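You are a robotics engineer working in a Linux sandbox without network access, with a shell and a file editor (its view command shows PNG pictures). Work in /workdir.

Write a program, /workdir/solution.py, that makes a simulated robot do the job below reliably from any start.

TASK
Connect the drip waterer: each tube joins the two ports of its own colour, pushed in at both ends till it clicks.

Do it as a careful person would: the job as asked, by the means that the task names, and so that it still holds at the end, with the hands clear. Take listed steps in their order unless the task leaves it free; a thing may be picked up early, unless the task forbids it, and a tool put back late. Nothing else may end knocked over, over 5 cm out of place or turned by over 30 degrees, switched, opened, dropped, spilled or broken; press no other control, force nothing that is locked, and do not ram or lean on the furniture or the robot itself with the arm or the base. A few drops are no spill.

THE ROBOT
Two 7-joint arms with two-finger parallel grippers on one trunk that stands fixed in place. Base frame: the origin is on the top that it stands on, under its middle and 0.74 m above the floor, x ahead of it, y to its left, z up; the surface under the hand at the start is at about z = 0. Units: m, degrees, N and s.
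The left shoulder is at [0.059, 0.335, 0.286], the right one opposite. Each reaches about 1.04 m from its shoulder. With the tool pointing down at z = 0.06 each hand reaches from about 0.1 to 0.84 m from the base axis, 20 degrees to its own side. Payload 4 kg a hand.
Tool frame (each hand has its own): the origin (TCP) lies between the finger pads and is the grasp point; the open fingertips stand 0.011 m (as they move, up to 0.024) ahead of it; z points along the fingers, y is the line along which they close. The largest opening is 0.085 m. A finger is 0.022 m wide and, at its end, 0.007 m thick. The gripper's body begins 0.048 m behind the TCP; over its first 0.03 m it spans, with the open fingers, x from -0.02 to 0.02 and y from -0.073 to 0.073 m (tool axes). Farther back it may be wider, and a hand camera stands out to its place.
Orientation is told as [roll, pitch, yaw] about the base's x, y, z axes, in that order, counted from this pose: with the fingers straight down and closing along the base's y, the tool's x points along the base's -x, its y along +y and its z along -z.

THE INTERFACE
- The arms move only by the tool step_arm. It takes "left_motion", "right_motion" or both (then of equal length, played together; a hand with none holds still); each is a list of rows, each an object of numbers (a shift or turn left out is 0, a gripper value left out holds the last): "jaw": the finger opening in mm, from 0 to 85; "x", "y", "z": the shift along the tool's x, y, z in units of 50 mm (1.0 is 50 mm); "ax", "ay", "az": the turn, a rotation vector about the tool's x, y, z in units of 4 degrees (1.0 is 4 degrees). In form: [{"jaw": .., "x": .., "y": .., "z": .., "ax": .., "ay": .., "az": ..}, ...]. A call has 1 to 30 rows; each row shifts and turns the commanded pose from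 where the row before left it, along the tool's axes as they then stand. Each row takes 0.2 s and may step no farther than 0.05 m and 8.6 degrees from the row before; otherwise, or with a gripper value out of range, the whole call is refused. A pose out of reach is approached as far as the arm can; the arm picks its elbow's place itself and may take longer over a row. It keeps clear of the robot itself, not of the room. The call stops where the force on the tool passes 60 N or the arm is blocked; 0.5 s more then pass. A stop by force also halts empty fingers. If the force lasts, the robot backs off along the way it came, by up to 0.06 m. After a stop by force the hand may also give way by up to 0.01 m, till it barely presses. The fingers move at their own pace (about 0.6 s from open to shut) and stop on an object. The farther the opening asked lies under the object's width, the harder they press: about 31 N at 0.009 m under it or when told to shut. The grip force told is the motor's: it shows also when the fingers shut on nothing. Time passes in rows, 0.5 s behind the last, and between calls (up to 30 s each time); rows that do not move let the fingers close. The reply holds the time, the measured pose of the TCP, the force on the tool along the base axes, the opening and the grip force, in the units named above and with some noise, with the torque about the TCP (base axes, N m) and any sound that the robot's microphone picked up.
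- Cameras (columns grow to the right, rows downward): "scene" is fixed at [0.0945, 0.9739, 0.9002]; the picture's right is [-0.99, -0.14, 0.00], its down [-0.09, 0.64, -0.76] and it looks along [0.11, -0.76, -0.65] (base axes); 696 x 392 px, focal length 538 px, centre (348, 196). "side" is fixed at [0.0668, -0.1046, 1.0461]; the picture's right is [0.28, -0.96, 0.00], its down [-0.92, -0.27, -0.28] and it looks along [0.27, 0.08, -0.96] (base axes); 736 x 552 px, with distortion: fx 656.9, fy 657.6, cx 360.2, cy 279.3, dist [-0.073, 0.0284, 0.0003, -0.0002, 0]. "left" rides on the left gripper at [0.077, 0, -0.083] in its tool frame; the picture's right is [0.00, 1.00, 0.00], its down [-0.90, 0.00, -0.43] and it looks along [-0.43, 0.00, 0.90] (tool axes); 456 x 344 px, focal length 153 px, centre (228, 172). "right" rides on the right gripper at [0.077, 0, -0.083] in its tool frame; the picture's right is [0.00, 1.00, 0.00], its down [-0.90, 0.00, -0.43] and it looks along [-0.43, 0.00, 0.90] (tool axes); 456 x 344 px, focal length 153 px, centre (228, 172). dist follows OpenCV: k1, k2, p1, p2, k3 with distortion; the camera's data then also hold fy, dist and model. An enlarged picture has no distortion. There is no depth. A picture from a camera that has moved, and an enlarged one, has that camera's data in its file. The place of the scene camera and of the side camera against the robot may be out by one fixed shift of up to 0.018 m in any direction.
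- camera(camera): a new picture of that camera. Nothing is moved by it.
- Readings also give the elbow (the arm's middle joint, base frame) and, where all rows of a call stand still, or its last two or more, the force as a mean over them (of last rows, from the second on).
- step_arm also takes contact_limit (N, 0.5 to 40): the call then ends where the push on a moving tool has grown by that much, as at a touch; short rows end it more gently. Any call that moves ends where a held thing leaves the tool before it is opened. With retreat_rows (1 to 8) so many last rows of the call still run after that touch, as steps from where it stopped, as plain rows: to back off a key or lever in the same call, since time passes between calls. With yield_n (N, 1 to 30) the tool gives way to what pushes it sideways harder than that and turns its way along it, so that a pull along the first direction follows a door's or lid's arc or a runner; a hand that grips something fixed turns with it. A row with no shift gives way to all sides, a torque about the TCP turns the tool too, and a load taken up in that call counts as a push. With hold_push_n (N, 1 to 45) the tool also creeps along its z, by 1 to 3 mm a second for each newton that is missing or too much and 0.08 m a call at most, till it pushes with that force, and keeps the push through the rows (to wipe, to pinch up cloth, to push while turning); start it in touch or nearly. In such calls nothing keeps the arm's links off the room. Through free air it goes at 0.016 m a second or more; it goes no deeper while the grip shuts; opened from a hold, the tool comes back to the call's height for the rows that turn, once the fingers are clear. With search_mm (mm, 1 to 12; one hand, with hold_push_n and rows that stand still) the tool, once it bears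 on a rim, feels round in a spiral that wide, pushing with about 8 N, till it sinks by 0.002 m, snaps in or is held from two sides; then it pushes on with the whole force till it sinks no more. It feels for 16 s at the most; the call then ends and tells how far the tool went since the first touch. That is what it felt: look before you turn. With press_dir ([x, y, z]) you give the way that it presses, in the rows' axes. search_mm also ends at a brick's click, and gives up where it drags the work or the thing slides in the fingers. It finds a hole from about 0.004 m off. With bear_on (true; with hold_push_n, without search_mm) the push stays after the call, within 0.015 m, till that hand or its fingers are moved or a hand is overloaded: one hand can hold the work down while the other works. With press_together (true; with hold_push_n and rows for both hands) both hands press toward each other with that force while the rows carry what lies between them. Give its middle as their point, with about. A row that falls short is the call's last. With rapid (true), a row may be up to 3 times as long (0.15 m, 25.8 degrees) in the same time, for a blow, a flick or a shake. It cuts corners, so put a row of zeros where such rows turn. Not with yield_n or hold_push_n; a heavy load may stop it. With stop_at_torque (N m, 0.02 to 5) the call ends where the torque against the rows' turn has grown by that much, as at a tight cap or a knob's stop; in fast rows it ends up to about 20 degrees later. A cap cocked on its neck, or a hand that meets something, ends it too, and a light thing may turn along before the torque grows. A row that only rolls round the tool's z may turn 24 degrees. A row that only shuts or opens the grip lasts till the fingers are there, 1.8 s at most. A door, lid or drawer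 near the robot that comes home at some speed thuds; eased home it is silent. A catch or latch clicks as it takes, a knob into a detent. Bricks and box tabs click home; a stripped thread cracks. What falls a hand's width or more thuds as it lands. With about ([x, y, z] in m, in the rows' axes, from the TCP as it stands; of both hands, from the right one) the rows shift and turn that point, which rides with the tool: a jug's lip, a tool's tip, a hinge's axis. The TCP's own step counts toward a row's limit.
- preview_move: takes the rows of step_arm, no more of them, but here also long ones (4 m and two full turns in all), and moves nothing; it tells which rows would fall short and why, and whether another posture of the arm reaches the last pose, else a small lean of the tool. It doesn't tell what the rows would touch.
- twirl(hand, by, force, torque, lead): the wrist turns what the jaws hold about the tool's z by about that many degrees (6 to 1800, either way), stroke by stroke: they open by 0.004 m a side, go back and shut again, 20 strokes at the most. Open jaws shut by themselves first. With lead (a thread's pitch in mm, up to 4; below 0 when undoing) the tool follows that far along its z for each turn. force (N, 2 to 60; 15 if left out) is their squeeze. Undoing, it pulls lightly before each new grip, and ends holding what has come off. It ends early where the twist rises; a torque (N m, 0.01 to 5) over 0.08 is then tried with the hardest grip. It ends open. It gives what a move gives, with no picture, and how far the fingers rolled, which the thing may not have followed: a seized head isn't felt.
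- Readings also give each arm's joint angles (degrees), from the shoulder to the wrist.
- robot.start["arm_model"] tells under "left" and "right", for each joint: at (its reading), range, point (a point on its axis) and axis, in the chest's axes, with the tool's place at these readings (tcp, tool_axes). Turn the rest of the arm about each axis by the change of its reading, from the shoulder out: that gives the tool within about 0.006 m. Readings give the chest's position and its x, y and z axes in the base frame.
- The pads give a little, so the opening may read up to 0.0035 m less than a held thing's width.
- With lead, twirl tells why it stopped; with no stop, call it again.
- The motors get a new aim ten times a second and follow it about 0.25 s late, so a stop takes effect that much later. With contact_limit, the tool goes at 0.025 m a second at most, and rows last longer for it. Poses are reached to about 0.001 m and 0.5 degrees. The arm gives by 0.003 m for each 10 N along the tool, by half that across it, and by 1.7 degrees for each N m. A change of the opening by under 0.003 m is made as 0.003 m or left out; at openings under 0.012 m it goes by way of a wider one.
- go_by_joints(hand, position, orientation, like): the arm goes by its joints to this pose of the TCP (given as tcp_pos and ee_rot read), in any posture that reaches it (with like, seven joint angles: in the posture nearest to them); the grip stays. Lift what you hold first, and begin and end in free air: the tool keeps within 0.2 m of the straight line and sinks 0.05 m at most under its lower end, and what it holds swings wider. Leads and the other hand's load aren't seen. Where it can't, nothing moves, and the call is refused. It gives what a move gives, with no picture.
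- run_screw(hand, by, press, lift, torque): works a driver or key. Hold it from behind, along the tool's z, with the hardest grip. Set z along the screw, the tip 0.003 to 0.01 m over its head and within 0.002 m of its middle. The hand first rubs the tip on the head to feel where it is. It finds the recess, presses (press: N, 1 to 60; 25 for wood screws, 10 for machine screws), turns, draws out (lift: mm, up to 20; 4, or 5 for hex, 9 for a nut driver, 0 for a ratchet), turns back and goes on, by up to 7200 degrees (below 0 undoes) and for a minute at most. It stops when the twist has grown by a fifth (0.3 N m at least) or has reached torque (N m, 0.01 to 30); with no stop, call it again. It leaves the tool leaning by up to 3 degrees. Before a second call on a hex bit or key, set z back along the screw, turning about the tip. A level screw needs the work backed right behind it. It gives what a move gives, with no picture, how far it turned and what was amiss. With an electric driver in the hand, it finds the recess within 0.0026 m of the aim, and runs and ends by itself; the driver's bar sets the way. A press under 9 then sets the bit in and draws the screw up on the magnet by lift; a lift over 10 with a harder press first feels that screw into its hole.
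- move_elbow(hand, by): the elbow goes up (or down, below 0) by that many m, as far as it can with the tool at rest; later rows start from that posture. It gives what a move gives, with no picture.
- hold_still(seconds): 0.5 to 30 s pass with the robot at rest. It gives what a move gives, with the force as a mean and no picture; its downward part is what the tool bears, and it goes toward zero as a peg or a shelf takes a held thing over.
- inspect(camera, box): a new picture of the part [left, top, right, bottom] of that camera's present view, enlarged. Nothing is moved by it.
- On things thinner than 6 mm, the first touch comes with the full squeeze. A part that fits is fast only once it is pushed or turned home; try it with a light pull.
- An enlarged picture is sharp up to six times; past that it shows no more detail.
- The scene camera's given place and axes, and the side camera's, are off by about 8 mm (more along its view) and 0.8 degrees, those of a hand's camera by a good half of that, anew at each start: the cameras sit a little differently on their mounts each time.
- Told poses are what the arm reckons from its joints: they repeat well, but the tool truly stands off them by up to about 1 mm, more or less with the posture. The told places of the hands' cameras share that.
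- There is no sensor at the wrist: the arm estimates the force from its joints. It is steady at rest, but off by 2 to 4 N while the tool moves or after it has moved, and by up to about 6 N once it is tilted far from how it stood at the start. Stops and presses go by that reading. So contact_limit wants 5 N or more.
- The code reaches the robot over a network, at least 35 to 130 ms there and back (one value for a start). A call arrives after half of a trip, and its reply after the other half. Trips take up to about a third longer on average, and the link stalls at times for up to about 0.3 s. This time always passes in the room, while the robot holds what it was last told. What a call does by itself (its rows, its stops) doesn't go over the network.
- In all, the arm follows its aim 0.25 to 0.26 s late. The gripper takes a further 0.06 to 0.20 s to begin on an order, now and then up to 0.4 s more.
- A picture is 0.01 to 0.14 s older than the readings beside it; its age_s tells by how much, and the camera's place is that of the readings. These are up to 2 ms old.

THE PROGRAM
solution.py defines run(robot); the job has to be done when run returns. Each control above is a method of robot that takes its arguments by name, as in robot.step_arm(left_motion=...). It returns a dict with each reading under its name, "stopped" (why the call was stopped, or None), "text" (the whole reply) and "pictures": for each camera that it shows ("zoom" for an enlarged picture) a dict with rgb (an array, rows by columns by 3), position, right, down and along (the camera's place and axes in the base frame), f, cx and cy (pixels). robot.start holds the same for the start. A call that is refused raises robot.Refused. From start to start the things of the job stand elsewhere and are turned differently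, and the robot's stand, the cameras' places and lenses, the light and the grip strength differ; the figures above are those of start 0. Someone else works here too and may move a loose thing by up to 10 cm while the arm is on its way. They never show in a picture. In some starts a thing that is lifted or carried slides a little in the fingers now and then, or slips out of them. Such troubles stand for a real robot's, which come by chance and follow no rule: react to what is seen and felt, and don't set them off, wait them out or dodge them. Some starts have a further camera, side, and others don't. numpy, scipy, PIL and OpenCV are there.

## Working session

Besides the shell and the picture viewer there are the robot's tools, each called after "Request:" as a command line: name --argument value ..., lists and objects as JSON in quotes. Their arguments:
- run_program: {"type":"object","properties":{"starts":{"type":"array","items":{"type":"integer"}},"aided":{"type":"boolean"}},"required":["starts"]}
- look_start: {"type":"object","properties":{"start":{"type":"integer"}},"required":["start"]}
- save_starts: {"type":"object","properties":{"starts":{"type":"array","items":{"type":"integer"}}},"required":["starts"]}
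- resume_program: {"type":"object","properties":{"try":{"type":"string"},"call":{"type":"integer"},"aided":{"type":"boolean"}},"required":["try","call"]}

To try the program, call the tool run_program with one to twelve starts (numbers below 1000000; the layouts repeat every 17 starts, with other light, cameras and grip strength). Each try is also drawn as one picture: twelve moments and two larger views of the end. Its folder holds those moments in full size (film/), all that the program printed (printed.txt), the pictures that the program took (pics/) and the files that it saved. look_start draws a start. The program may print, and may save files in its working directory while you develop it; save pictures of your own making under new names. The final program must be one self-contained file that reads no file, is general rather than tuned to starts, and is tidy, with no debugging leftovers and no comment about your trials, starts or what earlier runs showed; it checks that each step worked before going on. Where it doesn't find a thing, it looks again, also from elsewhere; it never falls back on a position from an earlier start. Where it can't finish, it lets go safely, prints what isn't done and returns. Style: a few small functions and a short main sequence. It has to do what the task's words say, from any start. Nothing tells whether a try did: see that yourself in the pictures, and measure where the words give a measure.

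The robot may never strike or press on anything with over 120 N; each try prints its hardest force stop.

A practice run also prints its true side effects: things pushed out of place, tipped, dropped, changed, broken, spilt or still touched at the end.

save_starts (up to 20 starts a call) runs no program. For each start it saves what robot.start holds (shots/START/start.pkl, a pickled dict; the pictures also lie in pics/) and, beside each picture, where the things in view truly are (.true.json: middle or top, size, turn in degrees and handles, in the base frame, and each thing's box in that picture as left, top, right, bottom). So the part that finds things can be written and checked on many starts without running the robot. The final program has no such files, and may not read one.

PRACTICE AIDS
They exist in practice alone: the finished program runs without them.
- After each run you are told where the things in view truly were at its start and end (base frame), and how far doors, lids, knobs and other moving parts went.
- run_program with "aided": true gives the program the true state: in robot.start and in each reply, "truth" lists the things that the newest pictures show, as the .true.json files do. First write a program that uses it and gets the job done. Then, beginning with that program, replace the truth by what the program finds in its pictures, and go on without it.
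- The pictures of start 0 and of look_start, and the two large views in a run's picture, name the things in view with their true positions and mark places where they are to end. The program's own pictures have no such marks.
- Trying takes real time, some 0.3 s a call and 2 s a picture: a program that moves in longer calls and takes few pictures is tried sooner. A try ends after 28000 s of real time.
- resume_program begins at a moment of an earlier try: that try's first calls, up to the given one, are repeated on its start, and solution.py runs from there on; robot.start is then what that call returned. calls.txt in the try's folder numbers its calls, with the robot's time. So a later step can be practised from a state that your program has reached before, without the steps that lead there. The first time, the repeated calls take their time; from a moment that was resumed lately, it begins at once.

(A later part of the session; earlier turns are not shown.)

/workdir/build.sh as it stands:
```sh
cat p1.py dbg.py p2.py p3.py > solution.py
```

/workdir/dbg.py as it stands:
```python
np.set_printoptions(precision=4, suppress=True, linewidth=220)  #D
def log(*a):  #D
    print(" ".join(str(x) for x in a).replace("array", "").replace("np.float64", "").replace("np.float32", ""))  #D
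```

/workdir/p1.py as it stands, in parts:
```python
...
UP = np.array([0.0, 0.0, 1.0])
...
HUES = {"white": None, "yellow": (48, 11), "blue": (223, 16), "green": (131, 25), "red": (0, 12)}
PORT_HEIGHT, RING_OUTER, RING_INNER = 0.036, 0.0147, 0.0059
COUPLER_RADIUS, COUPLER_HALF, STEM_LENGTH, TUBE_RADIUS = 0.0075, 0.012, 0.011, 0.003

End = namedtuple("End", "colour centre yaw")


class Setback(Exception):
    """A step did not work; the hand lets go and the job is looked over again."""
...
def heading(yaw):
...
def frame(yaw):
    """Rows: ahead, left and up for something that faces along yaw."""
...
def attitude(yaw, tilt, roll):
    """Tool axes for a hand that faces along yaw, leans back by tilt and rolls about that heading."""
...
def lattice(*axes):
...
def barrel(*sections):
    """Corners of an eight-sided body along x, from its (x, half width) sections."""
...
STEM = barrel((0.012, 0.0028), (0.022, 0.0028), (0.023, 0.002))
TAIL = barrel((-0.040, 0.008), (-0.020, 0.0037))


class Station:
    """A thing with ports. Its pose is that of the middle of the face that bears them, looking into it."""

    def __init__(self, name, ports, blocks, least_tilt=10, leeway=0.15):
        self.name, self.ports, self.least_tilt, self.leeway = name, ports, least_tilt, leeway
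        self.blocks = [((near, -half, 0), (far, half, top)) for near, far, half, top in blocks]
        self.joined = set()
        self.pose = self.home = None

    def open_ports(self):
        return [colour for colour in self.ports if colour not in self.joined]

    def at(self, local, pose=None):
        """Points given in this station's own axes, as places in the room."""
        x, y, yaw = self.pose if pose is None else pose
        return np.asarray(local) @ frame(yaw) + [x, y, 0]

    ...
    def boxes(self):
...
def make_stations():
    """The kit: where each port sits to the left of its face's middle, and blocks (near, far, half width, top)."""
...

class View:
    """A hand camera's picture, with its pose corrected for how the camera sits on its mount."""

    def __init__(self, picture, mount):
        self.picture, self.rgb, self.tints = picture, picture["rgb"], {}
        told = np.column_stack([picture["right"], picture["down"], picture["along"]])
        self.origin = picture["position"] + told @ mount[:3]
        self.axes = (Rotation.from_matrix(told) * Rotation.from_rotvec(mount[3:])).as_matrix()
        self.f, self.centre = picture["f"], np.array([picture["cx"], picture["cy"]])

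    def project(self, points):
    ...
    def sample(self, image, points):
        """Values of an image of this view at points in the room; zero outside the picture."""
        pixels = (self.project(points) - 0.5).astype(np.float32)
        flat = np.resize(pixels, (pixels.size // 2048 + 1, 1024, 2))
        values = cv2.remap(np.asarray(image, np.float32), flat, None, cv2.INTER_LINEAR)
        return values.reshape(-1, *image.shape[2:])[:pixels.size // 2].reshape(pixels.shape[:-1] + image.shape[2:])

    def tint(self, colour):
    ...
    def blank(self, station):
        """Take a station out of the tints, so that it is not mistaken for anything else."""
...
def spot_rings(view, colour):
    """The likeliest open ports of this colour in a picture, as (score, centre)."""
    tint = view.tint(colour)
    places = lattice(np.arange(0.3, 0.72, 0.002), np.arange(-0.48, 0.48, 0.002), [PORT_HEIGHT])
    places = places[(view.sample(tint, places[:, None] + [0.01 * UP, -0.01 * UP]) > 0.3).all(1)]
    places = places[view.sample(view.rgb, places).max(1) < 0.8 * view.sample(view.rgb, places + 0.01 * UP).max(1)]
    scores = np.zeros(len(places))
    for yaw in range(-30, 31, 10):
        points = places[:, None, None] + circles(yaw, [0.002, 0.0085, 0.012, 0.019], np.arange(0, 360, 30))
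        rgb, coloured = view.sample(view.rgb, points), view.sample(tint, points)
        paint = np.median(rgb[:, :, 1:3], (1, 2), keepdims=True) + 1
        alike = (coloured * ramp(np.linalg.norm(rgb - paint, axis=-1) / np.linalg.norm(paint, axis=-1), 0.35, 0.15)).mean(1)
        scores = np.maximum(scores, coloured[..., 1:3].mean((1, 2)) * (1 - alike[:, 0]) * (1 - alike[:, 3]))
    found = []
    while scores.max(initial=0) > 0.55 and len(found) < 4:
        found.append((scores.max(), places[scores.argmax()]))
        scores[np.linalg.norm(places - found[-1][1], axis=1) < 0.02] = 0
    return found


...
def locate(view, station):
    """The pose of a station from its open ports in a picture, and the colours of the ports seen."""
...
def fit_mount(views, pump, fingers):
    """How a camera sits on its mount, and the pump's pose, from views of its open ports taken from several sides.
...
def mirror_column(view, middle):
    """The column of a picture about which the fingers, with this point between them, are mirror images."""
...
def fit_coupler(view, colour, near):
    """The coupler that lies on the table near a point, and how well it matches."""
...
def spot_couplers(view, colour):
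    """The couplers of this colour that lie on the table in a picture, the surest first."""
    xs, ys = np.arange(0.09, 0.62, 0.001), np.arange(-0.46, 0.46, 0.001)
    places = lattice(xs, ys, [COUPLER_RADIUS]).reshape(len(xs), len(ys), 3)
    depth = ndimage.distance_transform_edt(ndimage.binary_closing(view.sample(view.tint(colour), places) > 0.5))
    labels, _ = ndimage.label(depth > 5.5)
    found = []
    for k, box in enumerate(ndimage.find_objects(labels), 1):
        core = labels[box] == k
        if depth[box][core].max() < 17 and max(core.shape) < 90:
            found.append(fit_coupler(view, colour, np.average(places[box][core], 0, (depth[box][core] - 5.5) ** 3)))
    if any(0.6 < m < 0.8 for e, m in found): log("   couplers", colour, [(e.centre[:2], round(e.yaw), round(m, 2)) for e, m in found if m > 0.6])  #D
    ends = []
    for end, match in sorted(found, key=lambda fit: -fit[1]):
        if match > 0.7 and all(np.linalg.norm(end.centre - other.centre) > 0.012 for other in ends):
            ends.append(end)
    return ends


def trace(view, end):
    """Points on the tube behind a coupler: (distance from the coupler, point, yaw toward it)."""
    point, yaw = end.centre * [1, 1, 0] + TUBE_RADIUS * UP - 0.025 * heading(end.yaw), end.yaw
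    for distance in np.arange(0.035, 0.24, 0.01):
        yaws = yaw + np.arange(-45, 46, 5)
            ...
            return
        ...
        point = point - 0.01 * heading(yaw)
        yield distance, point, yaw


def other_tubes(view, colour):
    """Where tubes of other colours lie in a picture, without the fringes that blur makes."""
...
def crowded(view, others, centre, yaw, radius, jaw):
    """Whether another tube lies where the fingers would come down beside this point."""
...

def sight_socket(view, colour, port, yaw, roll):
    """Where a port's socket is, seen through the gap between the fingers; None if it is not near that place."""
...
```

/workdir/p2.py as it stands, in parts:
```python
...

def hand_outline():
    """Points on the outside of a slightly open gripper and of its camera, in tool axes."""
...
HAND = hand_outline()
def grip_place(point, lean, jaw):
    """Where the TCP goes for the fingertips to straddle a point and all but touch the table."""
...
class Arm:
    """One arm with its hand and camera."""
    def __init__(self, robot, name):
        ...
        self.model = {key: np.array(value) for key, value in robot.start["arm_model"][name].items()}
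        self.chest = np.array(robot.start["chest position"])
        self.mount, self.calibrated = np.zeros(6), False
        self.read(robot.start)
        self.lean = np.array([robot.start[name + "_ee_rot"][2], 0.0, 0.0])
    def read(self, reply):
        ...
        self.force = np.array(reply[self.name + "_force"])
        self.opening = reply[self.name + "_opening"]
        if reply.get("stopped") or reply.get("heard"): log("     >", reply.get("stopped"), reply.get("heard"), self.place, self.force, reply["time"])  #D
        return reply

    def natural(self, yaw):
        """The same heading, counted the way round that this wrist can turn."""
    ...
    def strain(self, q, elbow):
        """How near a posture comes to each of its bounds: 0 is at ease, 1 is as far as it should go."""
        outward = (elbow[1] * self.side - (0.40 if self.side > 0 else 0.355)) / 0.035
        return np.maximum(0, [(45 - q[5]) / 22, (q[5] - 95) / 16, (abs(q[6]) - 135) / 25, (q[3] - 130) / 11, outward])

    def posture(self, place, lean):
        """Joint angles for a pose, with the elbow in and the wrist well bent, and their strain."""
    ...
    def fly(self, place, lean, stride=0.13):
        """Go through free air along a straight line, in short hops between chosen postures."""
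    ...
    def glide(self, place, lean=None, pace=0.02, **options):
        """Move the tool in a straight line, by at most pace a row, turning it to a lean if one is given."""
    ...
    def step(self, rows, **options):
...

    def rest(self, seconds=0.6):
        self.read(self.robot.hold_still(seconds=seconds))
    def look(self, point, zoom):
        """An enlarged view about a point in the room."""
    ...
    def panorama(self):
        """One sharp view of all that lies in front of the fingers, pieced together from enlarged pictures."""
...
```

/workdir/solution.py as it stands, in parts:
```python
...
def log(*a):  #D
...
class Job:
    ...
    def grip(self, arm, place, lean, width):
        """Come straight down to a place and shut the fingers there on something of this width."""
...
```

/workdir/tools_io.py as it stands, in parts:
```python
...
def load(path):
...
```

View /workdir/tmp/a.png

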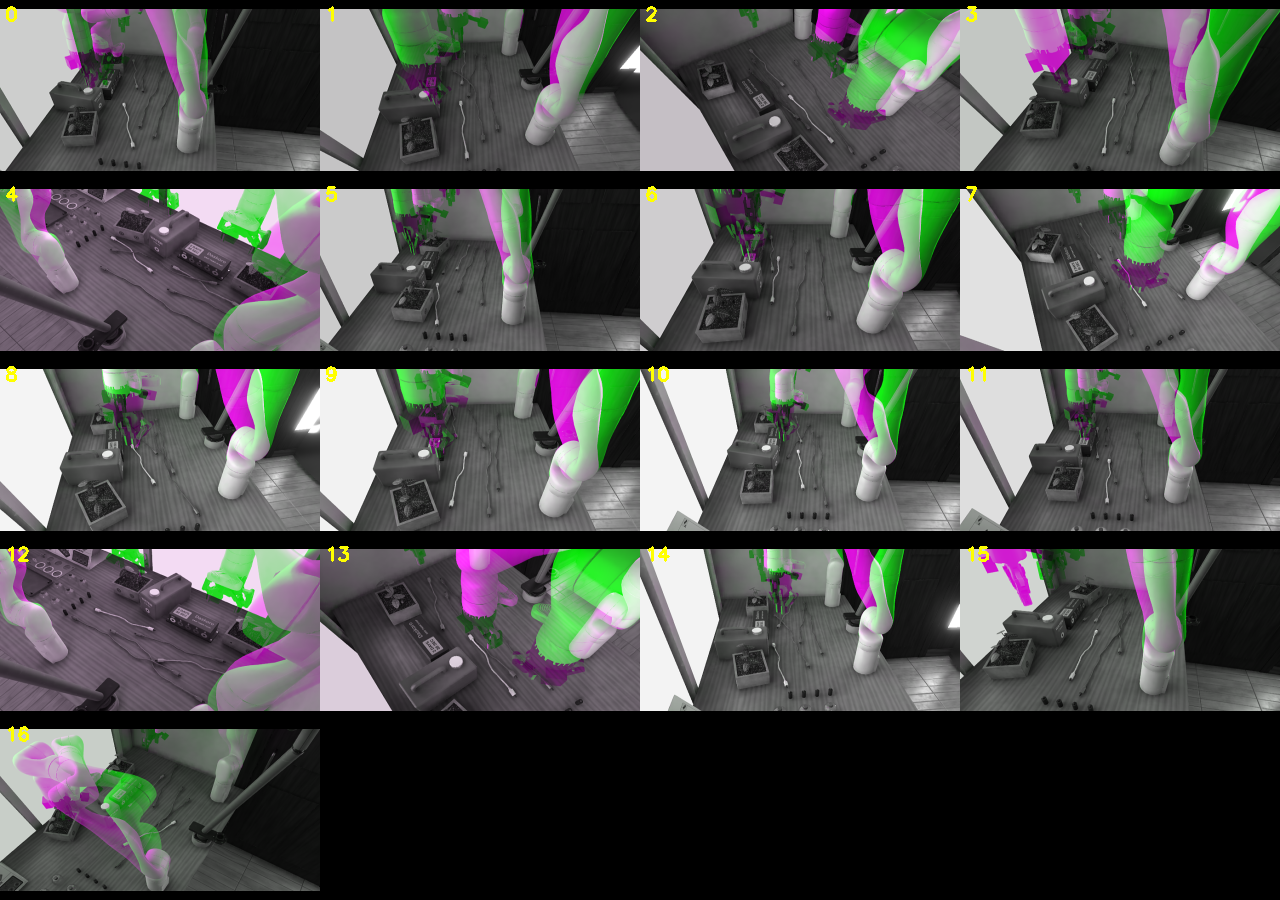

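```bash
cd /workdir && python - <<'EOF'
s=open('p1.py').read()
s=s.replace('''End = namedtuple("End", "colour centre yaw")
''','''End = namedtuple("End", "colour centre yaw")
# How a coupler sits in the fingers: its middle in the tool's axes, and the tilt of the hand at which it is level.
Hold = namedtuple("Hold", "offset tilt")
''')
s=s.replace('''TAIL = barrel((-0.040, 0.008), (-0.020, 0.0037))
''','''TAIL = barrel((-0.040, 0.008), (-0.020, 0.0037))


def facet_edges():
    """The edges of a coupler that show from behind, and last three lines across its smooth top, as pairs of points."""
    def rim(x, radius, first=-67.5, last=67.5):
        angles = np.radians(np.arange(first, last + 1, 45))
        return np.c_[np.full(len(angles), x), radius * np.sin(angles), radius * np.cos(angles)]

    rear, front = rim(-0.011, 0.0081), rim(0.011, 0.0081)
    lines = [rear, front, (rear[1], front[1]), (rear[2], front[2]), rim(-0.011, 0.0081, 112.5, 157.5), rim(-0.011, 0.0081, -157.5, -112.5),
             rim(-0.012, 0.007), rim(-0.02, 0.0039, -45, 45), rim(-0.02, 0.0039, 80, 125), rim(-0.02, 0.0039, -125, -80), rim(-0.008, 0.0081)]
    return np.array([pair for line in lines for pair in zip(line, line[1:])])


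EDGES = facet_edges()
''')
s=s.replace('''    scores = np.zeros(len(places))
''','''    if len(places) == 0:
        return []
    scores = np.zeros(len(places))
''')
s=s.replace("while scores.max(initial=0) > 0.55","while scores.max() > 0.55")
s=s.replace('''        """Values of an image of this view at points in the room; zero outside the picture."""
        pixels = (self.project(points) - 0.5).astype(np.float32)
        flat = np.resize(pixels, (pixels.size // 2048 + 1, 1024, 2))
        values = cv2.remap(np.asarray(image, np.float32), flat, None, cv2.INTER_LINEAR)
        return values.reshape(-1, *image.shape[2:])[:pixels.size // 2].reshape(pixels.shape[:-1] + image.shape[2:])
''','''        """Values of an image of this view at points in the room."""
        return values_at(image, self.project(points))
''')
s=s.replace('''class View:
''','''def values_at(image, pixels):
    """An image's values between its pixels; zero outside it."""
    flat = np.resize((pixels - 0.5).astype(np.float32), (pixels.size // 2048 + 1, 1024, 2))
    values = cv2.remap(np.asarray(image, np.float32), flat, None, cv2.INTER_LINEAR)
    return values.reshape(-1, *image.shape[2:])[:pixels.size // 2].reshape(pixels.shape[:-1] + image.shape[2:])


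class View:
''')
s=s.replace('''    """The couplers of this colour that lie on the table in a picture, the surest first."""''','''    """What may be couplers of this colour on the table in a picture, as (end, match), the surest first."""''')
s=s.replace('''    if any(0.6 < m < 0.8 for e, m in found): log("   couplers", colour, [(e.centre[:2], round(e.yaw), round(m, 2)) for e, m in found if m > 0.6])  #D
    ends = []
    for end, match in sorted(found, key=lambda fit: -fit[1]):
        if match > 0.7 and all(np.linalg.norm(end.centre - other.centre) > 0.012 for other in ends):
            ends.append(end)
    return ends
''','''    return sorted(found, key=lambda fit: -fit[1])
''')
s=s.replace('''def sight_socket(''','''def edge_match(view, image, centres, axes, gap):
    """How well the edges of a coupler, at each of these places, lie on steps in an image."""
    corners = view.project(centres[:, None, None] + np.einsum("nij,ekj->neki", axes, EDGES))
    along = corners[:, :, 1:] - corners[:, :, :1]
    across = along[..., ::-1] * [gap, -gap] / np.linalg.norm(along, axis=-1, keepdims=True)
    pixels = corners[:, :, :1] + along * np.linspace(0.15, 0.85, 6)[:, None]
    steps = np.tanh(np.linalg.norm(values_at(image, pixels + across) - values_at(image, pixels - across), axis=-1) / 0.2).mean(2)
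    return (steps[:, :-3].sum(1) - steps[:, -3:].sum(1)) / (len(EDGES) - 3)


def sight_hold(view, place, tool, hold):
    """How a coupler now sits in the fingers of a tool at this place, and how well that matches; hold is how it last sat."""
    centre, axes = place + tool @ hold.offset, tool @ attitude(0, hold.tilt, 0).T
    ray = (centre - view.origin) / np.linalg.norm(centre - view.origin)
    shifts = np.array([np.cross(ray, axes[:, 1]), ray, axes[:, 1]]) / 1000
    coarse, fine = (cv2.GaussianBlur(np.log(view.rgb.astype(np.float32) + 20), (0, 0), blur) for blur in (1.5, 1.0))

    def match(x, image, gap):
        turned = axes @ Rotation.from_euler("xy", x[:, 3:], degrees=True).as_matrix()
        return edge_match(view, image, centre + x[:, :3] @ shifts, turned, gap) - 0.002 * x[:, 1] ** 2

    def polish(x):
        options = {"initial_simplex": np.vstack([x, x + np.diag([0.3, 1.5, 0.3, 4, 2])]), "xatol": 0.1, "fatol": 1e-4}
        fit = minimize(lambda x: -match(x[None], fine, 1.5)[0], x, method="Nelder-Mead", options=options)
        return -fit.fun - 0.06 * (max(abs(fit.x[0]) / 2, abs(fit.x[4]) / 4) > 1), fit.x

    seeds = []
    for pitch in np.arange(-24, np.degrees(np.arccos(ray @ axes[:, 0])) - 12, 2):
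        grid = lattice(np.arange(-9, 9.1, 0.4), [-4, -2, 0, 2, 4], [0], np.arange(-16, 17, 8), [pitch])
        scores = match(grid, coarse, 2.5)
        seeds.append((scores.max() + (pitch == 0), grid[scores.argmax()]))
    score, x = max((polish(x) for _, x in sorted(seeds, key=lambda seed: -seed[0])[:6]), key=lambda fit: fit[0])
    log("   hold", np.round(x, 1), round(score, 2))  #D
    return Hold(hold.offset + tool.T @ (x[:3] @ shifts), hold.tilt + x[4]), score


def sight_socket(''')
open('p1.py','w').write(s)
s=open('p2.py').read()
s=s.replace('''        outward = (elbow[1] * self.side - (0.40 if self.side > 0 else 0.355)) / 0.035
''','''        ease, limit = ELBOW_ROOM[self.name]
        outward = (elbow[1] * self.side - ease) / (limit - ease)
''')
s=s.replace('''def hand_outline():''','''# How far out each elbow is at ease, and how far it may go: there is a wall on the right.
ELBOW_ROOM = {"left": (0.40, 0.62), "right": (0.355, 0.39)}


def hand_outline():''')
s=s.replace('''        self.opening = reply[self.name + "_opening"]
''','''        self.opening = reply[self.name + "_opening"]
        self.clicks += "snap" in str(reply.get("heard"))
''')
s=s.replace('''self.mount, self.calibrated = np.zeros(6), False''','''self.mount, self.calibrated, self.clicks = np.zeros(6), False, 0''')
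open('p2.py','w').write(s)
EOF
cat > p3.py <<'EOF'


# ---------------------------------------------------------------- the job

LOOKOUTS = [(0.28, 0.0, 0.38), (0.42, 0.14, 0.38), (0.42, -0.14, 0.38)]
WORK_HALF_WIDTH, TRAVEL_HEIGHT, CARRY_HEIGHT, STAND_OFF = 0.462, 0.21, 0.105, 0.026
COUPLER_JAW, TUBE_JAW, MOST_TILT = 22, 15, 30

Plan = namedtuple("Plan", "cost lean")
NO_PLAN = Plan(np.inf, None)


def cheapest(plans):
    return min(plans, key=lambda plan: plan.cost, default=NO_PLAN)


class Table:
    """What is known of the things on the table, and what a hand can do among them."""

    def __init__(self, arms):
        self.arms, self.stations = arms, make_stations()
        self.pump = self.stations[0]
        self.view, self.ends, self.awkward = None, [], []

    def open_ports(self, colours=HUES):
        return [(station, colour) for colour in colours for station in self.stations if colour in station.open_ports()]

    def partner(self, station, colour):
        return next(other for other in self.stations if colour in other.ports and other is not station)

    def hands_for(self, station, colour):
        """Both arms, the better first: the left one serves the left one of a tube's ports, which leaves the tube in a plain bow."""
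        return self.arms if station.pose[1] > self.partner(station, colour).pose[1] else self.arms[::-1]

    def tasks(self, arm):
        """Each loose end with the station that it belongs in; first the tubes that are half done, and the ends that suit this arm."""
        tasks = []
        for colour in sorted(HUES, key=lambda c: len(self.open_ports([c]))):
            stations = sorted((s for s, _ in self.open_ports([colour])), key=lambda s: s.pose[1])
            ends = sorted((e for e in self.ends if e.colour == colour), key=lambda e: e.centre[1] + 0.1 * heading(e.yaw)[1])
            if len(ends) == 1 and ends[0].yaw > 0:
                stations = stations[-1:]
            tasks += sorted(zip(ends, stations), key=lambda task: self.hands_for(task[1], colour)[0] is not arm)
        return tasks

    def gap(self, points, skip=None):
        """The least distance from points to the stations and to the sides of the work area."""
        return min([WORK_HALF_WIDTH - np.abs(points[:, 1]).max()] + [s.gap(points) for s in self.stations if s is not skip])

    def trouble(self, arm, places, lean, skip=None):
        """How awkward these places are for a hand at this lean: 0 is at ease, over 1 will not do."""
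        axes = attitude(*lean)
        tight = (0.02 - min(self.gap(HAND @ axes.T + place, skip) for place in places)) / 0.016
        shoulder = self.arms[arm is self.arms[0]].shoulder
        tight = max(0, tight, (0.27 - np.linalg.norm(places[0] - 0.31 * axes[:, 2] - shoulder)) / 0.05)
        return tight if tight > 1 else max([tight] + [arm.posture(place, lean)[1] for place in places])

    def easiest(self, arm, options, skip=None):
        """The best plan among (penalty, places, lean) options."""
        best = NO_PLAN
        for penalty, places, lean in sorted(options, key=lambda option: option[0]):
            if penalty < best.cost and (trouble := self.trouble(arm, places, lean, skip)) <= 1:
                best = cheapest([best, Plan(penalty + trouble, lean)])
        return best

    def plan_push(self, arm, station, colour, tilt):
        """How a hand at this tilt can bring a coupler up to a port and push it home."""
        yaw, options = station.pose[2], []
        seat = station.port(colour) - (COUPLER_HALF + 0.002) * heading(yaw)
        if tilt < station.least_tilt or self.gap(seat - np.outer([0.03, 0.045, 0.06], heading(yaw)), station) < 0.008:
            return NO_PLAN
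        for roll in (0, 8, -8, 16, -16, 24, -24):
            place = seat - 0.022 * attitude(yaw, tilt, roll)[:, 2]
            options.append((abs(roll) / 50, [place, place - STAND_OFF * heading(yaw)], (yaw, tilt, roll)))
        return self.easiest(arm, options, station)

    def plan_grip(self, arm, point, yaw, tilts, rolls, jaw):
        leans = [(arm.natural(yaw), tilt, roll) for tilt in tilts for roll in rolls]
        return self.easiest(arm, [(abs(lean[1] - tilts[0]) / 40 + abs(lean[2]) / 20, [grip_place(point, lean, jaw)], lean) for lean in leans])

    def plan_pick(self, arm, end, station):
        """How a hand can take a coupler so that it can then plug it in."""
        plans = []
        for tilt in (10, 16, 22, 28):
            if (push := self.plan_push(arm, station, end.colour, tilt)).lean:
                pick = self.plan_grip(arm, end.centre, end.yaw, [tilt], (0, 8, -8, 15, -15), COUPLER_JAW)
                plans.append(Plan(pick.cost + push.cost + abs(tilt - 16) / 60, pick.lean))
        return cheapest(plans)

    def is_free(self, point, yaw, colour, radius, jaw):
        """Whether the fingers have room on both sides of a coupler or tube here, and have not failed here before."""
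        return (all(np.linalg.norm(point - spot) > 0.008 for spot in self.awkward)
                and not crowded(self.view, other_tubes(self.view, colour), point, yaw, radius, jaw))

    def plan_shift(self, end):
        """Any way to take hold of a coupler, or of the tube behind it: (arm, point, lean, radius), or None."""
        holds = [(end.centre, end.yaw, COUPLER_RADIUS, COUPLER_JAW)] + [(*along, TUBE_RADIUS, TUBE_JAW) for along in trace(self.view, end)]
        for point, yaw, radius, jaw in holds:
            if self.is_free(point, yaw, end.colour, radius, jaw):
                tilts, rolls = ((10, 0, 20, -10), (0, 8, -8, 15, -15)) if radius == COUPLER_RADIUS else ((0, 10, -10), (0,))
                plans = {arm: cheapest(self.plan_grip(arm, point, yaw + turn, tilts, rolls, jaw) for turn in (0, 180)) for arm in self.arms}
                arm = min(plans, key=lambda arm: plans[arm].cost)
                if plans[arm].lean:
                    return arm, point, plans[arm].lean, radius
        return None

    def resting_place(self, arm, end, station):
        """The place and lean at which this hand can lay down the end that it holds, where that is easy to take again."""
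        others, partner = other_tubes(self.view, end.colour), self.partner(station, end.colour)
        anchor = partner.port(end.colour)
        tether = np.linalg.norm([end.centre - anchor, station.port(end.colour) - anchor], axis=1).max() if end.colour in partner.joined else 1
        patch, options = lattice(np.arange(-0.07, 0.04, 0.003), np.arange(-0.03, 0.031, 0.003), [0]), []
        for centre in lattice(np.arange(0.24, 0.41, 0.02), np.arange(-0.3, 0.31, 0.02), [COUPLER_RADIUS]):
            distance = np.linalg.norm((centre - end.centre)[:2])
            if 0.03 < distance < 0.3 and np.linalg.norm(centre - anchor) < tether and self.gap(centre[None]) > 0.06:
                for turn in range(-90, 91, 30):
                    crowding = self.view.sample(others, centre + patch @ frame(end.yaw + turn)).mean()
                    options.append((distance + abs(turn) / 900 + abs(centre[0] - 0.34) / 2 + abs(centre[1]) / 4 + 3 * crowding, turn, centre))
        for _, turn, centre in sorted(options, key=lambda option: option[0])[:200]:
            lean = (arm.lean[0] + turn, np.clip(arm.lean[1], -10, 28), 0)
            place = centre + (arm.place - end.centre) @ frame(turn)
            if (self.trouble(arm, [place], lean) < 0.9
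                    and self.plan_pick(self.hands_for(station, end.colour)[0], End(end.colour, centre, end.yaw + turn), station).cost < 2.2):
                log("   rest at", centre[:2], round(end.yaw + turn), round(_, 2))  #D
                return place, lean
        raise Setback("there is no free place to lay the tube down")

    def roomier_pose(self, planter):
        """A pose within a little way of where a planter first stood at which a hand has more room at its ports, or None."""
        def middle(pose):
            return planter.at([0.065, 0, 0], pose)

        def room(pose):
            hand = HAND @ attitude(pose[2], 16, 0).T + 0.021 * UP
            return min(self.gap(hand + planter.port(c, pose) - back * heading(pose[2]), planter) for c in planter.open_ports() for back in (0.02, 0.046))

        outline = np.array([p for p in lattice(np.linspace(0, 0.13, 14), np.linspace(-0.08, 0.08, 17), [0.03]) if p[0] in (0, 0.13) or abs(p[1]) == 0.08])
        farthest = max(s.at(lattice(*zip(*s.boxes()[0])))[:, 0].max() for s in self.stations) + 0.005
        outward, best = np.sign(planter.pose[1]), (room(planter.pose) + 0.004, None)
        for dx, dy, turn in lattice(np.arange(-0.03, 0.011, 0.005), np.arange(0.01, 0.041, 0.005), np.arange(0, 25, 4)):
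            yaw = planter.home[2] - outward * turn
            pose = np.r_[(middle(planter.home) + [dx, outward * dy, 0] - 0.065 * heading(yaw))[:2], yaw]
            score = min(room(pose), 0.015) - np.hypot(dx, dy) / 20 - turn / 20000
            if (np.hypot(dx, dy) < 0.0405 and score > best[0] and planter.at(outline, pose)[:, 0].max() < farthest
                    and all(self.gap(planter.at(outline, p), planter) > 0.003 for p in np.linspace(planter.pose, pose, 6)[1:])):
                best = (score, pose)
        log("   room", round(room(planter.pose), 3), "->", round(best[0], 3), planter.pose, best[1])  #D
        return best[1]


class Job:
    """The steps that change the table. One arm works while the other is parked."""

    def __init__(self, robot):
        self.arm = Arm(robot, "left")
        self.table = Table([self.arm, Arm(robot, "right")])

    # Looking

    def use(self, arm):
        if arm is not self.arm:
            self.arm.park()
        self.arm = arm
        if not arm.calibrated:
            self.calibrate(arm)

    def overlook(self, lookout):
        self.arm.fly(lookout, [0, 12, 0], 0.2)
        self.arm.rest()
        return self.arm.panorama()

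    def find_pump(self):
        self.table.arms[1].park()
        for lookout in LOOKOUTS:
            pose, colours = locate(self.overlook(lookout), self.table.pump)
            if len(colours) >= 3:
                self.table.pump.pose = pose
                return
        raise Setback("the pump was not found")

    def calibrate(self, arm):
        """Measure how the camera sits on the hand, from the pump's rings and from the fingers themselves."""
        pump, views = self.table.pump, []
        middle = pump.at([0, 0, PORT_HEIGHT])
        arm.fly(middle + [-0.16, 0, 0.22], [0, 15, 0], 0.2)
        arm.jaw(15)
        tips = arm.place + arm.axes @ [0.011, 0, 0.012]
        fingers = arm.look(tips, 6)
        arm.jaw(85)
        for yaw, tilt, back, up in (0, 15, 0.12, 0.14), (-30, 15, 0.11, 0.11), (0, 0, 0.07, 0.12), (30, 15, 0.11, 0.11), (0, 35, 0.08, 0.07):
            yaw += pump.pose[2]
            arm.fly(middle - back * heading(yaw) + up * UP, [yaw, tilt, 0])
            arm.rest(0.8)
            views.append(arm.look(middle, 2.4))
        arm.fly(middle + [-0.12, 0, 0.2], [0, 15, 0])
        arm.mount, pump.pose = fit_mount(views, pump, (fingers, tips, mirror_column(fingers, tips)))
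        arm.calibrated = True

    def survey(self):
        """Find the open ports and the loose couplers, looking from further places while any is missing."""
        table, seen, found = self.table, set(), []
        for lookout in LOOKOUTS:
            view = self.overlook(lookout)
            if lookout is LOOKOUTS[0]:
                table.view = view
            for station in table.stations:
                pose, colours = locate(view, station)
                if set(colours) & station.joined: log("   SEEN OPEN", station.name, colours, station.joined)  #D
                if set(colours) - station.joined and station not in seen:
                    seen.add(station)
                    station.update(pose, colours)
                if station.pose is not None:
                    view.blank(station)
            found += [fit for colour in HUES if table.open_ports([colour]) for fit in spot_couplers(view, colour)]
            if self.keep_ends(found, 0.72) and all(station in seen for station, _ in table.open_ports()):
                return
        log("   weak survey", [s.name for s in seen], [(e.colour, e.centre[:2], round(e.yaw), round(m, 2)) for e, m in found if 0.5 < m < 0.75])  #D
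        self.keep_ends(found, 0.55)
        if any(station.pose is None for station in table.stations):
            raise Setback("a planter or the canister was not found")

    def keep_ends(self, found, least):
        """Take the best matches as the loose ends, one for each open port; tells whether there are enough."""
        ends = self.table.ends = []
        for end, match in sorted(found, key=lambda fit: -fit[1]):
            known = [other for other in ends if other.colour == end.colour]
            if (match > least and len(known) < len(self.table.open_ports([end.colour]))
                    and all(np.linalg.norm(other.centre - end.centre) > 0.02 for other in known)):
                ends.append(end)
        return len(ends) == len(self.table.open_ports())

    # Handling

    def hover(self, arm, place, lean):
        self.use(arm)
        arm.fly(place * [1, 1, 0] + TRAVEL_HEIGHT * UP, lean, 0.2)
        arm.jaw(40)
        arm.fly(place + 0.065 * UP, lean)
        arm.rest()

    def pick(self, arm, end, lean):
        """Take a coupler from the table; returns how it sits in the fingers."""
        self.hover(arm, grip_place(end.centre, lean, COUPLER_JAW), lean)
        near, match = fit_coupler(arm.look(end.centre, 5), end.colour, end.centre)
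        turn = (near.yaw - end.yaw + 180) % 360 - 180
        log("   close", (near.centre - end.centre)[:2] * 1000, round(turn, 1), round(match, 2))  #D
        self.table.awkward.append(end.centre)
        if match < 0.75 or abs(turn) > 20 or np.linalg.norm(near.centre - end.centre) > 0.012:
            raise Setback("the coupler does not lie as it seemed to")
        lean = (lean[0] + turn, *lean[1:])
        back = 0.002 * np.sign(heading(lean[0]) @ heading(near.yaw)) * heading(near.yaw)
        arm.grip(grip_place(near.centre - back, lean, COUPLER_JAW), lean, COUPLER_JAW, 2 * COUPLER_RADIUS)
        self.table.awkward.pop()
        return Hold(arm.axes.T @ (near.centre - arm.place), lean[1])

    def pick_tube(self, arm, colour, point, lean):
        self.hover(arm, grip_place(point, lean, TUBE_JAW), lean)
        self.table.awkward.append(point)
        point = centre_on_tube(arm.look(point, 5), colour, point, lean[0])
        arm.grip(grip_place(point, lean, TUBE_JAW), lean, TUBE_JAW, 2 * TUBE_RADIUS)

    def check_hold(self, arm, hold):
        hold, match = sight_hold(arm.look(arm.place + arm.axes @ hold.offset, 6), arm.place, arm.axes, hold)
        if match < 0.4:
            raise Setback("the coupler is not seen in the fingers")
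        return hold

    def carry(self, arm, place, lean):
        """Lift what the hand holds and bring it to carrying height over a place, round the stations."""
        width = arm.opening
        if arm.glide(arm.place * [1, 1, 0] + CARRY_HEIGHT * UP, contact_limit=15)["stopped"]:
            raise Setback("the tube is caught or has slipped out")
        start, goal = np.r_[arm.place, arm.lean], np.r_[place[:2], CARRY_HEIGHT, lean]

        def margin(route):
            poses = np.vstack([np.linspace(a, b, 8) for a, b in zip(route, route[1:])])[2:-2]
            return min(0.02, min(self.table.gap(pose[:3] + HAND @ attitude(*pose[3:]).T) for pose in poses))

        routes = [[start, goal]] + [[start, start + (goal - start) * share + [-back, 0, up, 0, 0, 0], goal]
                                    for back, up, share in itertools.product((0.04, 0.08, 0.12), (0, 0.05), (0.5, 0.8, 0.2))]
        route = max(routes, key=margin)
        if margin(route) < 0.02 or len(route) > 2: log("   route", len(route), round(margin(route), 3))  #D
        for pose in route[1:]:
            arm.fly(pose[:3], pose[3:], 0.1)
            if arm.opening < width - 0.002:
                raise Setback("it slipped out of the fingers")

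    def line_up(self, arm, hold, station, colour):
        """Bring the held coupler, level, to a little way before its port; returns how it then sits in the fingers."""
        for move in range(3):
            tilt = np.clip(hold.tilt, station.least_tilt, MOST_TILT)
            lean = self.table.plan_push(arm, station, colour, tilt).lean
            if lean is None or abs(tilt - hold.tilt) > 4:
                raise Setback("the coupler sits askew in the fingers")
            place = station.port(colour) - (STAND_OFF + COUPLER_HALF) * heading(lean[0]) - attitude(*lean) @ hold.offset
            if move == 0:
                self.carry(arm, place, lean)
            if arm.glide(place - 0.001 * UP, lean, contact_limit=10)["stopped"]:
                raise Setback("the hand was stopped in front of the port")
            arm.rest()
            before, hold = hold, self.check_hold(arm, hold)
            if abs(hold.tilt - before.tilt) < 4:
                return hold
        raise Setback("the coupler keeps turning in the fingers")

    def plug(self, arm, hold, station, colour):
        """Push the held coupler into its port till it clicks, and try it with a light pull."""
        hold = self.line_up(arm, hold, station, colour)
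        lean, ahead, clicks = arm.lean, heading(arm.lean[0]), arm.clicks
        port = sight_socket(arm.look(station.port(colour), 6), colour, station.port(colour), lean[0], lean[2])
        if port is None:
            raise Setback(f"the {colour} port is not where it was")
        seat = port - COUPLER_HALF * ahead - attitude(*lean) @ hold.offset
        arm.glide(seat - (STEM_LENGTH + 0.005) * ahead, lean)
        arm.rest(0.5)
        arm.glide(seat - (STEM_LENGTH + 0.002) * ahead, lean)
        for push in (18, 26):
            if arm.clicks == clicks:
                reply = arm.step([{}] * 3, hold_push_n=push, search_mm=5, press_dir=(arm.axes.T @ ahead).tolist())
                log("   pushed", np.round(frame(lean[0]) @ (arm.place - seat) * 1000, 1), arm.force, reply.get("heard"), reply["stopped"][28:70], arm.joints.round())  #D
        home = arm.place
        arm.glide(home - 0.003 * ahead)
        log("   pulled", round((home - arm.place) @ ahead * 1000, 1), round(arm.force @ ahead, 1))  #D
        if arm.clicks == clicks or (home - arm.place) @ ahead > 0.0015:
            arm.look(arm.place + arm.axes @ hold.offset, 6)  #D
            arm.glide(seat - STAND_OFF * ahead, pace=0.002, contact_limit=12)
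            raise Setback(f"the {colour} coupler did not click home")
        station.joined.add(colour)

    def lay_down(self, arm, end, station):
        """Lay the end that the hand holds on the table, where it is easy to take again."""
        place, lean = self.table.resting_place(arm, end, station)
        self.carry(arm, place, lean)
        arm.glide(grip_place(place * [1, 1, 0], lean, COUPLER_JAW) * UP + place * [1, 1, 0] + 0.002 * UP, lean, contact_limit=8)

    def let_go(self):
        """Open the fingers a little and lift the hand clear."""
        arm = self.arm
        if arm.place[2] < TRAVEL_HEIGHT - 0.02:
            arm.jaw(max(COUPLER_JAW, arm.opening * 1000 + 6))
            arm.glide(arm.place - 0.02 * arm.axes[:, 2])
            arm.glide(arm.place + 0.045 * UP)
            arm.fly(arm.place * [1, 1, 0] + TRAVEL_HEIGHT * UP, arm.lean)

    # Whole steps

    def connect(self, arm, end, station, lean):
        log("connect", end.colour, end.centre[:2], "to", station.name, arm.name, np.round(lean))  #D
        hold = self.pick(arm, end, lean)
        try:
            hold = self.check_hold(arm, hold)
            self.plug(arm, hold, station, end.colour)
        except Setback as setback:
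            log("   trouble:", setback)  #D
            if arm.opening > 0.01:
                self.lay_down(arm, End(end.colour, arm.place + arm.axes @ hold.offset, arm.lean[0]), station)
            raise

    def shift(self, end, station, arm, point, lean, radius):
        """Move an end that can't be plugged in from where it lies."""
        log("shift", end.colour, end.centre[:2], round(end.yaw), arm.name, point[:2], np.round(lean), radius)  #D
        if radius == COUPLER_RADIUS:
            self.pick(arm, end, lean)
        else:
            self.pick_tube(arm, end.colour, point, lean)
        self.lay_down(arm, end, station)

    def nudge(self, planter, pose):
        """Take a planter by its outer rim and slide it to a pose near by."""
        arm = self.table.arms[int(planter.pose[1] < 0)]
        rim = [0.025, arm.side * PLANTER_RIM[0], PLANTER_RIM[1]]
        start, goal = planter.at(rim), planter.at(rim, pose)
        plan = self.table.easiest(arm, [(abs(tilt - 10) / 40 + abs(roll) / 20, [start, goal], (planter.pose[2], tilt, roll))
                                        for tilt in (0, 10, 20) for roll in (0, 8, -8)], planter)
        log("nudge", planter.name, planter.pose, pose, plan)  #D
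        if plan.lean is None:
            raise Setback(f"the {planter.name} is out of reach")
        tip = 0.024 * attitude(*plan.lean)[:, 2]
        self.hover(arm, start - tip, plan.lean)
        arm.look(start, 3)  #D
        arm.grip(start - tip, plan.lean, 26, PLANTER_RIM[2])
        arm.look(start, 4)  #D
        lean = (pose[2], *plan.lean[1:])
        arm.glide(goal - 0.024 * attitude(*lean)[:, 2], lean, pace=0.003)
        arm.rest(1)  #D
        log("   slid", (arm.place - goal + 0.024 * attitude(*lean)[:, 2]) * 1000, arm.force, arm.opening)  #D
        arm.look(goal, 4)  #D
        planter.pose, planter.nudged = pose, True

    def advance(self):
        """Do the next thing that brings the job nearer its end; tells whether there was any."""
        table = self.table
        for station in table.stations[2:]:
            if any(not any(table.plan_push(table.hands_for(station, c)[0], station, c, tilt).lean for tilt in (16, 10, 22, 28))
                   for c in station.open_ports()) and (pose := table.roomier_pose(station)) is not None:
                self.nudge(station, pose)
                return True
        tasks = table.tasks(self.arm)
        for choice, (end, station) in itertools.product((0, 1), tasks):
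            arm = table.hands_for(station, end.colour)[choice]
            if table.is_free(end.centre, end.yaw, end.colour, COUPLER_RADIUS, COUPLER_JAW) and (lean := table.plan_pick(arm, end, station).lean):
                self.connect(arm, end, station, lean)
                return True
            log("   no plan for", end.colour, end.centre[:2], round(end.yaw), station.name, arm.name)  #D
        for end, station in tasks:
            if way := table.plan_shift(end):
                self.shift(end, station, *way)
                return True
        return False


def run(robot):
    job = Job(robot)
    job.find_pump()
    job.use(job.arm)
    for _ in range(24):
        job.survey()
        try:
            if not job.table.open_ports() or not job.advance():
                break
        except Setback as setback:
            print("Setback:", setback)
        job.let_go()
    job.arm.park()
    print("." * 1500)  #D
    print("open:", [(s.name, c) for s, c in job.table.open_ports()])
EOF
python - <<'EOF'
s=open('/workdir/p2.py').read()
s=s.replace('''        self.chest = np.array(robot.start["chest position"])
''','''        self.chest = np.array(robot.start["chest position"])
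        self.shoulder = self.chest + self.model["point"][1]
''')
s=s.replace('''    def rest(self''','''    def grip(self, place, lean, jaw, width):
        """Come down along the fingers to a place and shut them there on something of this width."""
        self.jaw(jaw)
        self.glide(place - 0.02 * attitude(*lean)[:, 2], lean)
        self.rest(0.5)
        self.glide(place, lean, pace=0.004, contact_limit=8)
        self.rest(0.5)
        miss = self.place - place  #D
        if np.linalg.norm(self.place - place) > 0.0035:
            log("   down", miss * 1000, self.force)  #D
            raise Setback("the fingers met something on their way down")
        self.jaw(0)
        log("   grip", self.opening, np.round(miss * 1000, 1), self.force)  #D
        if not width - 0.0035 < self.opening < width + 0.0022:
            raise Setback(f"the fingers shut to {self.opening * 1000:.1f} mm")

    def park(self):
        self.fly([0.56, 0.36 * self.side, 0.48], [30 * self.side, 25, 0], 0.2)

    def rest(self''')
s=s.replace('''if reply.get("stopped") or reply.get("heard"): log''','''if (reply.get("stopped") or reply.get("heard")) and "sank and bears" not in str(reply.get("stopped")): log''')
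open('/workdir/p2.py','w').write(s)
s=open('/workdir/p1.py').read()
s=s.replace('''        self.pose = self.home = None
''','''        self.pose = self.home = None
        self.nudged = False
''')
s=s.replace('''    def at(self, local''','''    def update(self, pose, colours):
        """Take over a newly seen pose if the station has moved; home is where it stood before the robot moved it."""
        if self.pose is None or max(np.linalg.norm(self.port(c, pose) - self.port(c)) for c in colours) > 0.005:
            log("  ", self.name, "at", pose, "was", self.pose)  #D
            self.pose, self.home = pose, self.home if self.nudged else pose

    def at(self, local''')
s=s.replace('''End = namedtuple(''','''# Where the fingertips take a planter's side wall: how far from its middle, how high, and how thick it is.
PLANTER_RIM = (0.076, 0.066, 0.008)

End = namedtuple(''')
s=s.replace('''(distance from the coupler, point, yaw toward it)''','''(point, yaw toward the coupler)''').replace("for distance in np.arange(0.035, 0.24, 0.01):","for _ in range(20):").replace("yield distance, point, yaw","yield point, yaw")
s=s.replace('''def other_tubes(''','''def centre_on_tube(view, colour, point, yaw):
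    """The point on the middle line of a tube that runs along yaw near this point."""
    points = point + lattice([-0.004, 0, 0.004], np.arange(-0.012, 0.0121, 0.0005), [0]) @ frame(yaw)
    tint = view.sample(view.tint(colour), points) > 0.5
    if not 18 < tint.sum() < 60:
        raise Setback("the tube does not lie as it seemed to")
    return points[tint].mean(0)


def other_tubes(''')
open('/workdir/p1.py','w').write(s)
EOF
cat > t_plan.py <<'EOF'
import pickle, time, sys, glob
exec(open('solution.py').read())
def data(s): return pickle.load(open((glob.glob(f'runs/008_start{s}/data.pkl')+glob.glob(f'runs/007_start{s}/data.pkl'))[0],'rb'))
res=pickle.load(open('tmp/sur.pkl','rb'))
class Rb: pass
def job(s):
    rb=Rb(); rb.start=pickle.load(open(f'shots/{s}/start.pkl','rb'))
    J=Job(rb).table; J.view=View(data(s)['left','pano'],res[s][0])
    for st,p in zip(J.stations,res[s][1]): st.pose=st.home=p; J.view.blank(st)
    J.ends=[End(*e) for e in res[s][2]]
    return J
if __name__=='__main__':
  for s in map(int,sys.argv[1:]):
    J=job(s); t0=time.time(); out=[]
    for st in J.stations[2:]:
        if any(not any(J.plan_push(J.hands_for(st,c)[0],st,c,t).lean for t in (16,10,22,28)) for c in st.open_ports()):
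            p=J.roomier_pose(st)
            if p is not None: st.pose=p
    for e,st in J.tasks(J.arms[0]):
        a=J.hands_for(st,e.colour)[0]; p=J.plan_pick(a,e,st)
        free=J.is_free(e.centre,e.yaw,e.colour,COUPLER_RADIUS,COUPLER_JAW)
        if p.lean and free: out.append(f"{e.colour[0]}{a.name[0].upper()} {p.lean[1]}/{p.lean[2]}/{J.plan_push(a,st,e.colour,p.lean[1]).lean[2]} {p.cost:.1f}")
        else:
            why='crowd' if not free else 'PORT' if not any(J.plan_push(a,st,e.colour,t).lean for t in (10,16,22,28)) else 'reach'
            w=J.plan_shift(e)
            if w:
                arm=w[0]; arm.place=grip_place(w[1],w[2],22); arm.lean=np.array(w[2])
                try: r=J.resting_place(arm,e,st)
                except Setback: why+=' NOREST'
            out.append(f"{e.colour[0]}{a.name[0].upper()} {why} "+(f"[{w[0].name[0]} {np.round(w[2])} d={np.linalg.norm(w[1]-e.centre):.2f}]" if w else "NOWAY"))
    print(s,' | '.join(out),round(time.time()-t0,1))
EOF
sh build.sh; (python t_plan.py 0 2 4 6 8 10 12 14 16 > tmp/p0.txt 2>&1 & python t_plan.py 1 3 5 7 9 11 13 15 > tmp/p1.txt 2>&1; wait); cat tmp/p0.txt tmp/p1.txt
```

```text
0 wL 28/0/8 0.6 | wR 16/0/0 0.1 | yL 16/0/0 0.0 | yR 16/8/-16 1.7 | bL 22/0/8 0.7 | bR 28/0/0 0.6 | gL 16/0/0 0.0 | gR 16/-15/-24 1.6 | rL 16/15/16 2.1 | rR 28/-8/0 1.5 19.1
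   room -0.006 -> 0.014 [  0.566   -0.2329 -13.2079] [ 0.5643 -0.2609  2.7921]
2 wL 28/0/16 0.6 | wR 16/0/0 0.1 | yL 16/0/0 0.0 | yR 22/0/-8 1.0 | bL 16/-8/8 0.8 | bR 16/0/0 0.1 | gL crowd NOWAY | gR 10/15/-16 1.3 | rL 16/8/8 1.2 | rR 16/0/0 0.2 15.6
   rest at [0.3  0.26] 90 0.23
4 wL reach [l [80. 10.  0.] d=0.11] | wR 16/0/8 0.4 | yL 16/-8/0 0.7 | yR 16/8/-16 0.8 | bL 16/0/0 1.0 | bR 28/15/0 1.5 | gL 16/0/0 0.0 | gR 16/-8/-24 1.4 | rL 16/15/24 2.1 | rR 28/-8/0 0.9 14.8
   rest at [0.38 0.2 ] 90 0.1
6 wL reach [r [-90.  20.  15.] d=0.00] | wR 10/0/8 0.5 | yL 16/-15/0 0.8 | yR reach NOWAY | bL 10/8/-8 1.4 | bR 16/0/0 0.2 | gL 16/0/0 0.0 | gR 16/0/-24 1.3 | rL 16/15/16 2.1 | rR 28/-15/0 1.3 15.3
   rest at [0.4  0.02] -78 0.11
   rest at [ 0.34 -0.14] 68 0.17
   rest at [0.24 0.16] 90 0.12
8 wL 28/0/8 0.4 | wR crowd [l [107. -10.   0.] d=0.05] | yL crowd [l [83.  0.  0.] d=0.04] | yR 22/0/-8 0.5 | bL crowd [r [-90.   0.   0.] d=0.04] | bR 22/-15/0 1.0 | gL 16/0/0 0.0 | gR 22/0/-24 0.9 | rL 22/15/8 1.8 | rR 28/0/0 0.3 14.8
   rest at [ 0.34 -0.06] 100 0.07
10 wL 28/0/24 0.7 | wR 22/0/0 0.2 | yL crowd [l [100.   0.   0.] d=0.06] | yR 28/0/-8 0.7 | bL 16/8/0 1.0 | bR 16/0/0 0.1 | gL 22/-8/0 0.8 | gR 16/0/-24 0.6 | rL 10/15/16 2.0 | rR 16/0/0 0.2 13.4
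   rest at [ 0.32 -0.04] 93 0.1
12 wL 28/0/24 0.9 | wR 16/15/8 1.1 | yL crowd [l [128.   0.   0.] d=0.04] | yR 22/0/-16 0.5 | bL 22/8/-8 1.5 | bR 28/-15/0 1.0 | gL 16/0/0 0.0 | gR 16/0/-24 0.6 | rL 16/15/16 2.0 | rR 16/0/0 0.2 13.6
   rest at [ 0.28 -0.24] -100 0.12
14 wL 28/-15/8 1.3 | wR reach NOWAY | yL 16/-8/0 0.4 | yR 22/0/-24 0.6 | bL 22/0/-8 1.3 | bR 16/8/0 0.8 | gL 16/0/0 0.0 | gR crowd [l [ 80. -10.   0.] d=0.04] | rL 22/0/24 1.1 | rR 28/-15/0 1.5 13.8
   room -0.029 -> 0.013 [ 0.5798  0.2929 23.2118] [ 0.5746  0.3294 -0.7882]
   room -0.026 -> -0.001 [ 0.5903 -0.1743  7.2123] [ 0.587  -0.2231 15.2123]
16 wL 28/0/24 1.0 | wR 16/0/16 0.5 | yL reach NOREST [l [246. -10.   0.] d=0.16] | yR PORT NOREST [l [84.  0.  0.] d=0.00] | bL 28/0/0 0.8 | bR 28/-8/0 0.7 | gL 16/0/0 0.0 | gR 28/0/-24 0.9 | rL 16/15/16 1.7 | rR 28/0/0 0.3 75.8
1 wL 28/0/8 0.4 | wR 16/0/0 0.2 | yL 22/0/0 0.1 | yR 16/0/-8 0.8 | bL 16/15/-8 1.4 | bR 16/0/0 0.1 | gL 16/0/0 0.0 | gR 16/-8/-24 1.2 | rL 16/15/16 1.7 | rR 28/-15/0 1.0 19.1
   rest at [ 0.36 -0.02] 110 0.11
3 wL 28/0/0 0.6 | wR 16/0/0 0.1 | yL crowd [l [110.   0.   0.] d=0.11] | yR 22/0/-8 0.4 | bL 28/8/-24 1.7 | bR 16/0/0 0.2 | gL 16/0/0 0.0 | gR 16/0/-16 1.0 | rL 28/15/0 1.9 | rR 28/0/0 0.3 16.5
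   rest at [0.34 0.3 ] 103 0.17
5 wL reach [l [103.  10.  -8.] d=0.00] | wR 10/15/0 1.9 | yL 16/0/0 0.0 | yR 28/0/-8 0.7 | bL 10/0/24 1.0 | bR 22/-15/0 0.9 | gL 16/-15/0 0.8 | gR 16/15/-16 1.8 | rL 16/15/-8 2.7 | rR 28/-15/0 1.6 16.4
   room -0.023 -> 0.0 [  0.5664  -0.1803 -30.269 ] [ 0.558  -0.2459 -6.269 ]
   rest at [0.24 0.3 ] 71 0.26
7 wL 28/0/16 0.6 | wR 16/0/8 0.4 | yL 16/0/0 0.0 | yR 28/0/8 1.3 | bL 22/0/-16 1.7 | bR 16/0/0 0.1 | gL 28/-15/0 1.6 | gR 16/0/-16 0.4 | rL reach [r [-254.   10.    0.] d=0.11] | rR 28/0/0 0.6 17.8
9 wL 28/0/0 0.4 | wR 16/0/0 0.1 | yL 10/-15/0 1.5 | yR reach NOWAY | bL 16/15/-16 1.7 | bR 16/0/0 0.2 | gL 16/0/0 0.0 | gR 22/-8/-24 1.1 | rL 28/0/24 0.9 | rR 28/-15/0 1.6 12.0
   rest at [0.32 0.08] -87 0.09
   rest at [ 0.38 -0.22] -80 0.11
   rest at [0.24 0.28] 96 0.21
11 wL 28/0/0 0.3 | wR crowd [r [-77.   0.   0.] d=0.08] | yL 10/-15/0 1.7 | yR 10/15/-8 1.8 | bL 16/0/8 0.3 | bR crowd [l [100.   0.   0.] d=0.04] | gL 16/-8/0 0.4 | gR 16/0/-16 1.2 | rL reach [r [-264.   20.   15.] d=0.00] | rR 22/0/0 0.5 14.5
   rest at [ 0.38 -0.1 ] -97 0.17
13 wL 28/-8/8 0.8 | wR crowd [r [-112.  -10.    0.] d=0.12] | yL 28/-8/0 0.8 | yR 22/0/-24 0.8 | bL 16/0/-16 1.1 | bR 16/0/0 0.2 | gL 16/0/0 0.0 | gR 16/-15/-24 1.6 | rL 16/15/8 1.4 | rR 28/0/0 0.3 12.4
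15 wL 28/0/8 0.4 | wR 16/0/0 0.1 | yL 16/0/-8 0.2 | yR 16/8/-8 1.2 | bL 28/0/-24 1.4 | bR 22/-15/0 1.0 | gL 22/-15/0 1.1 | gR 22/-8/-24 1.1 | rL 16/15/8 1.3 | rR 16/0/0 0.2 10.8
```

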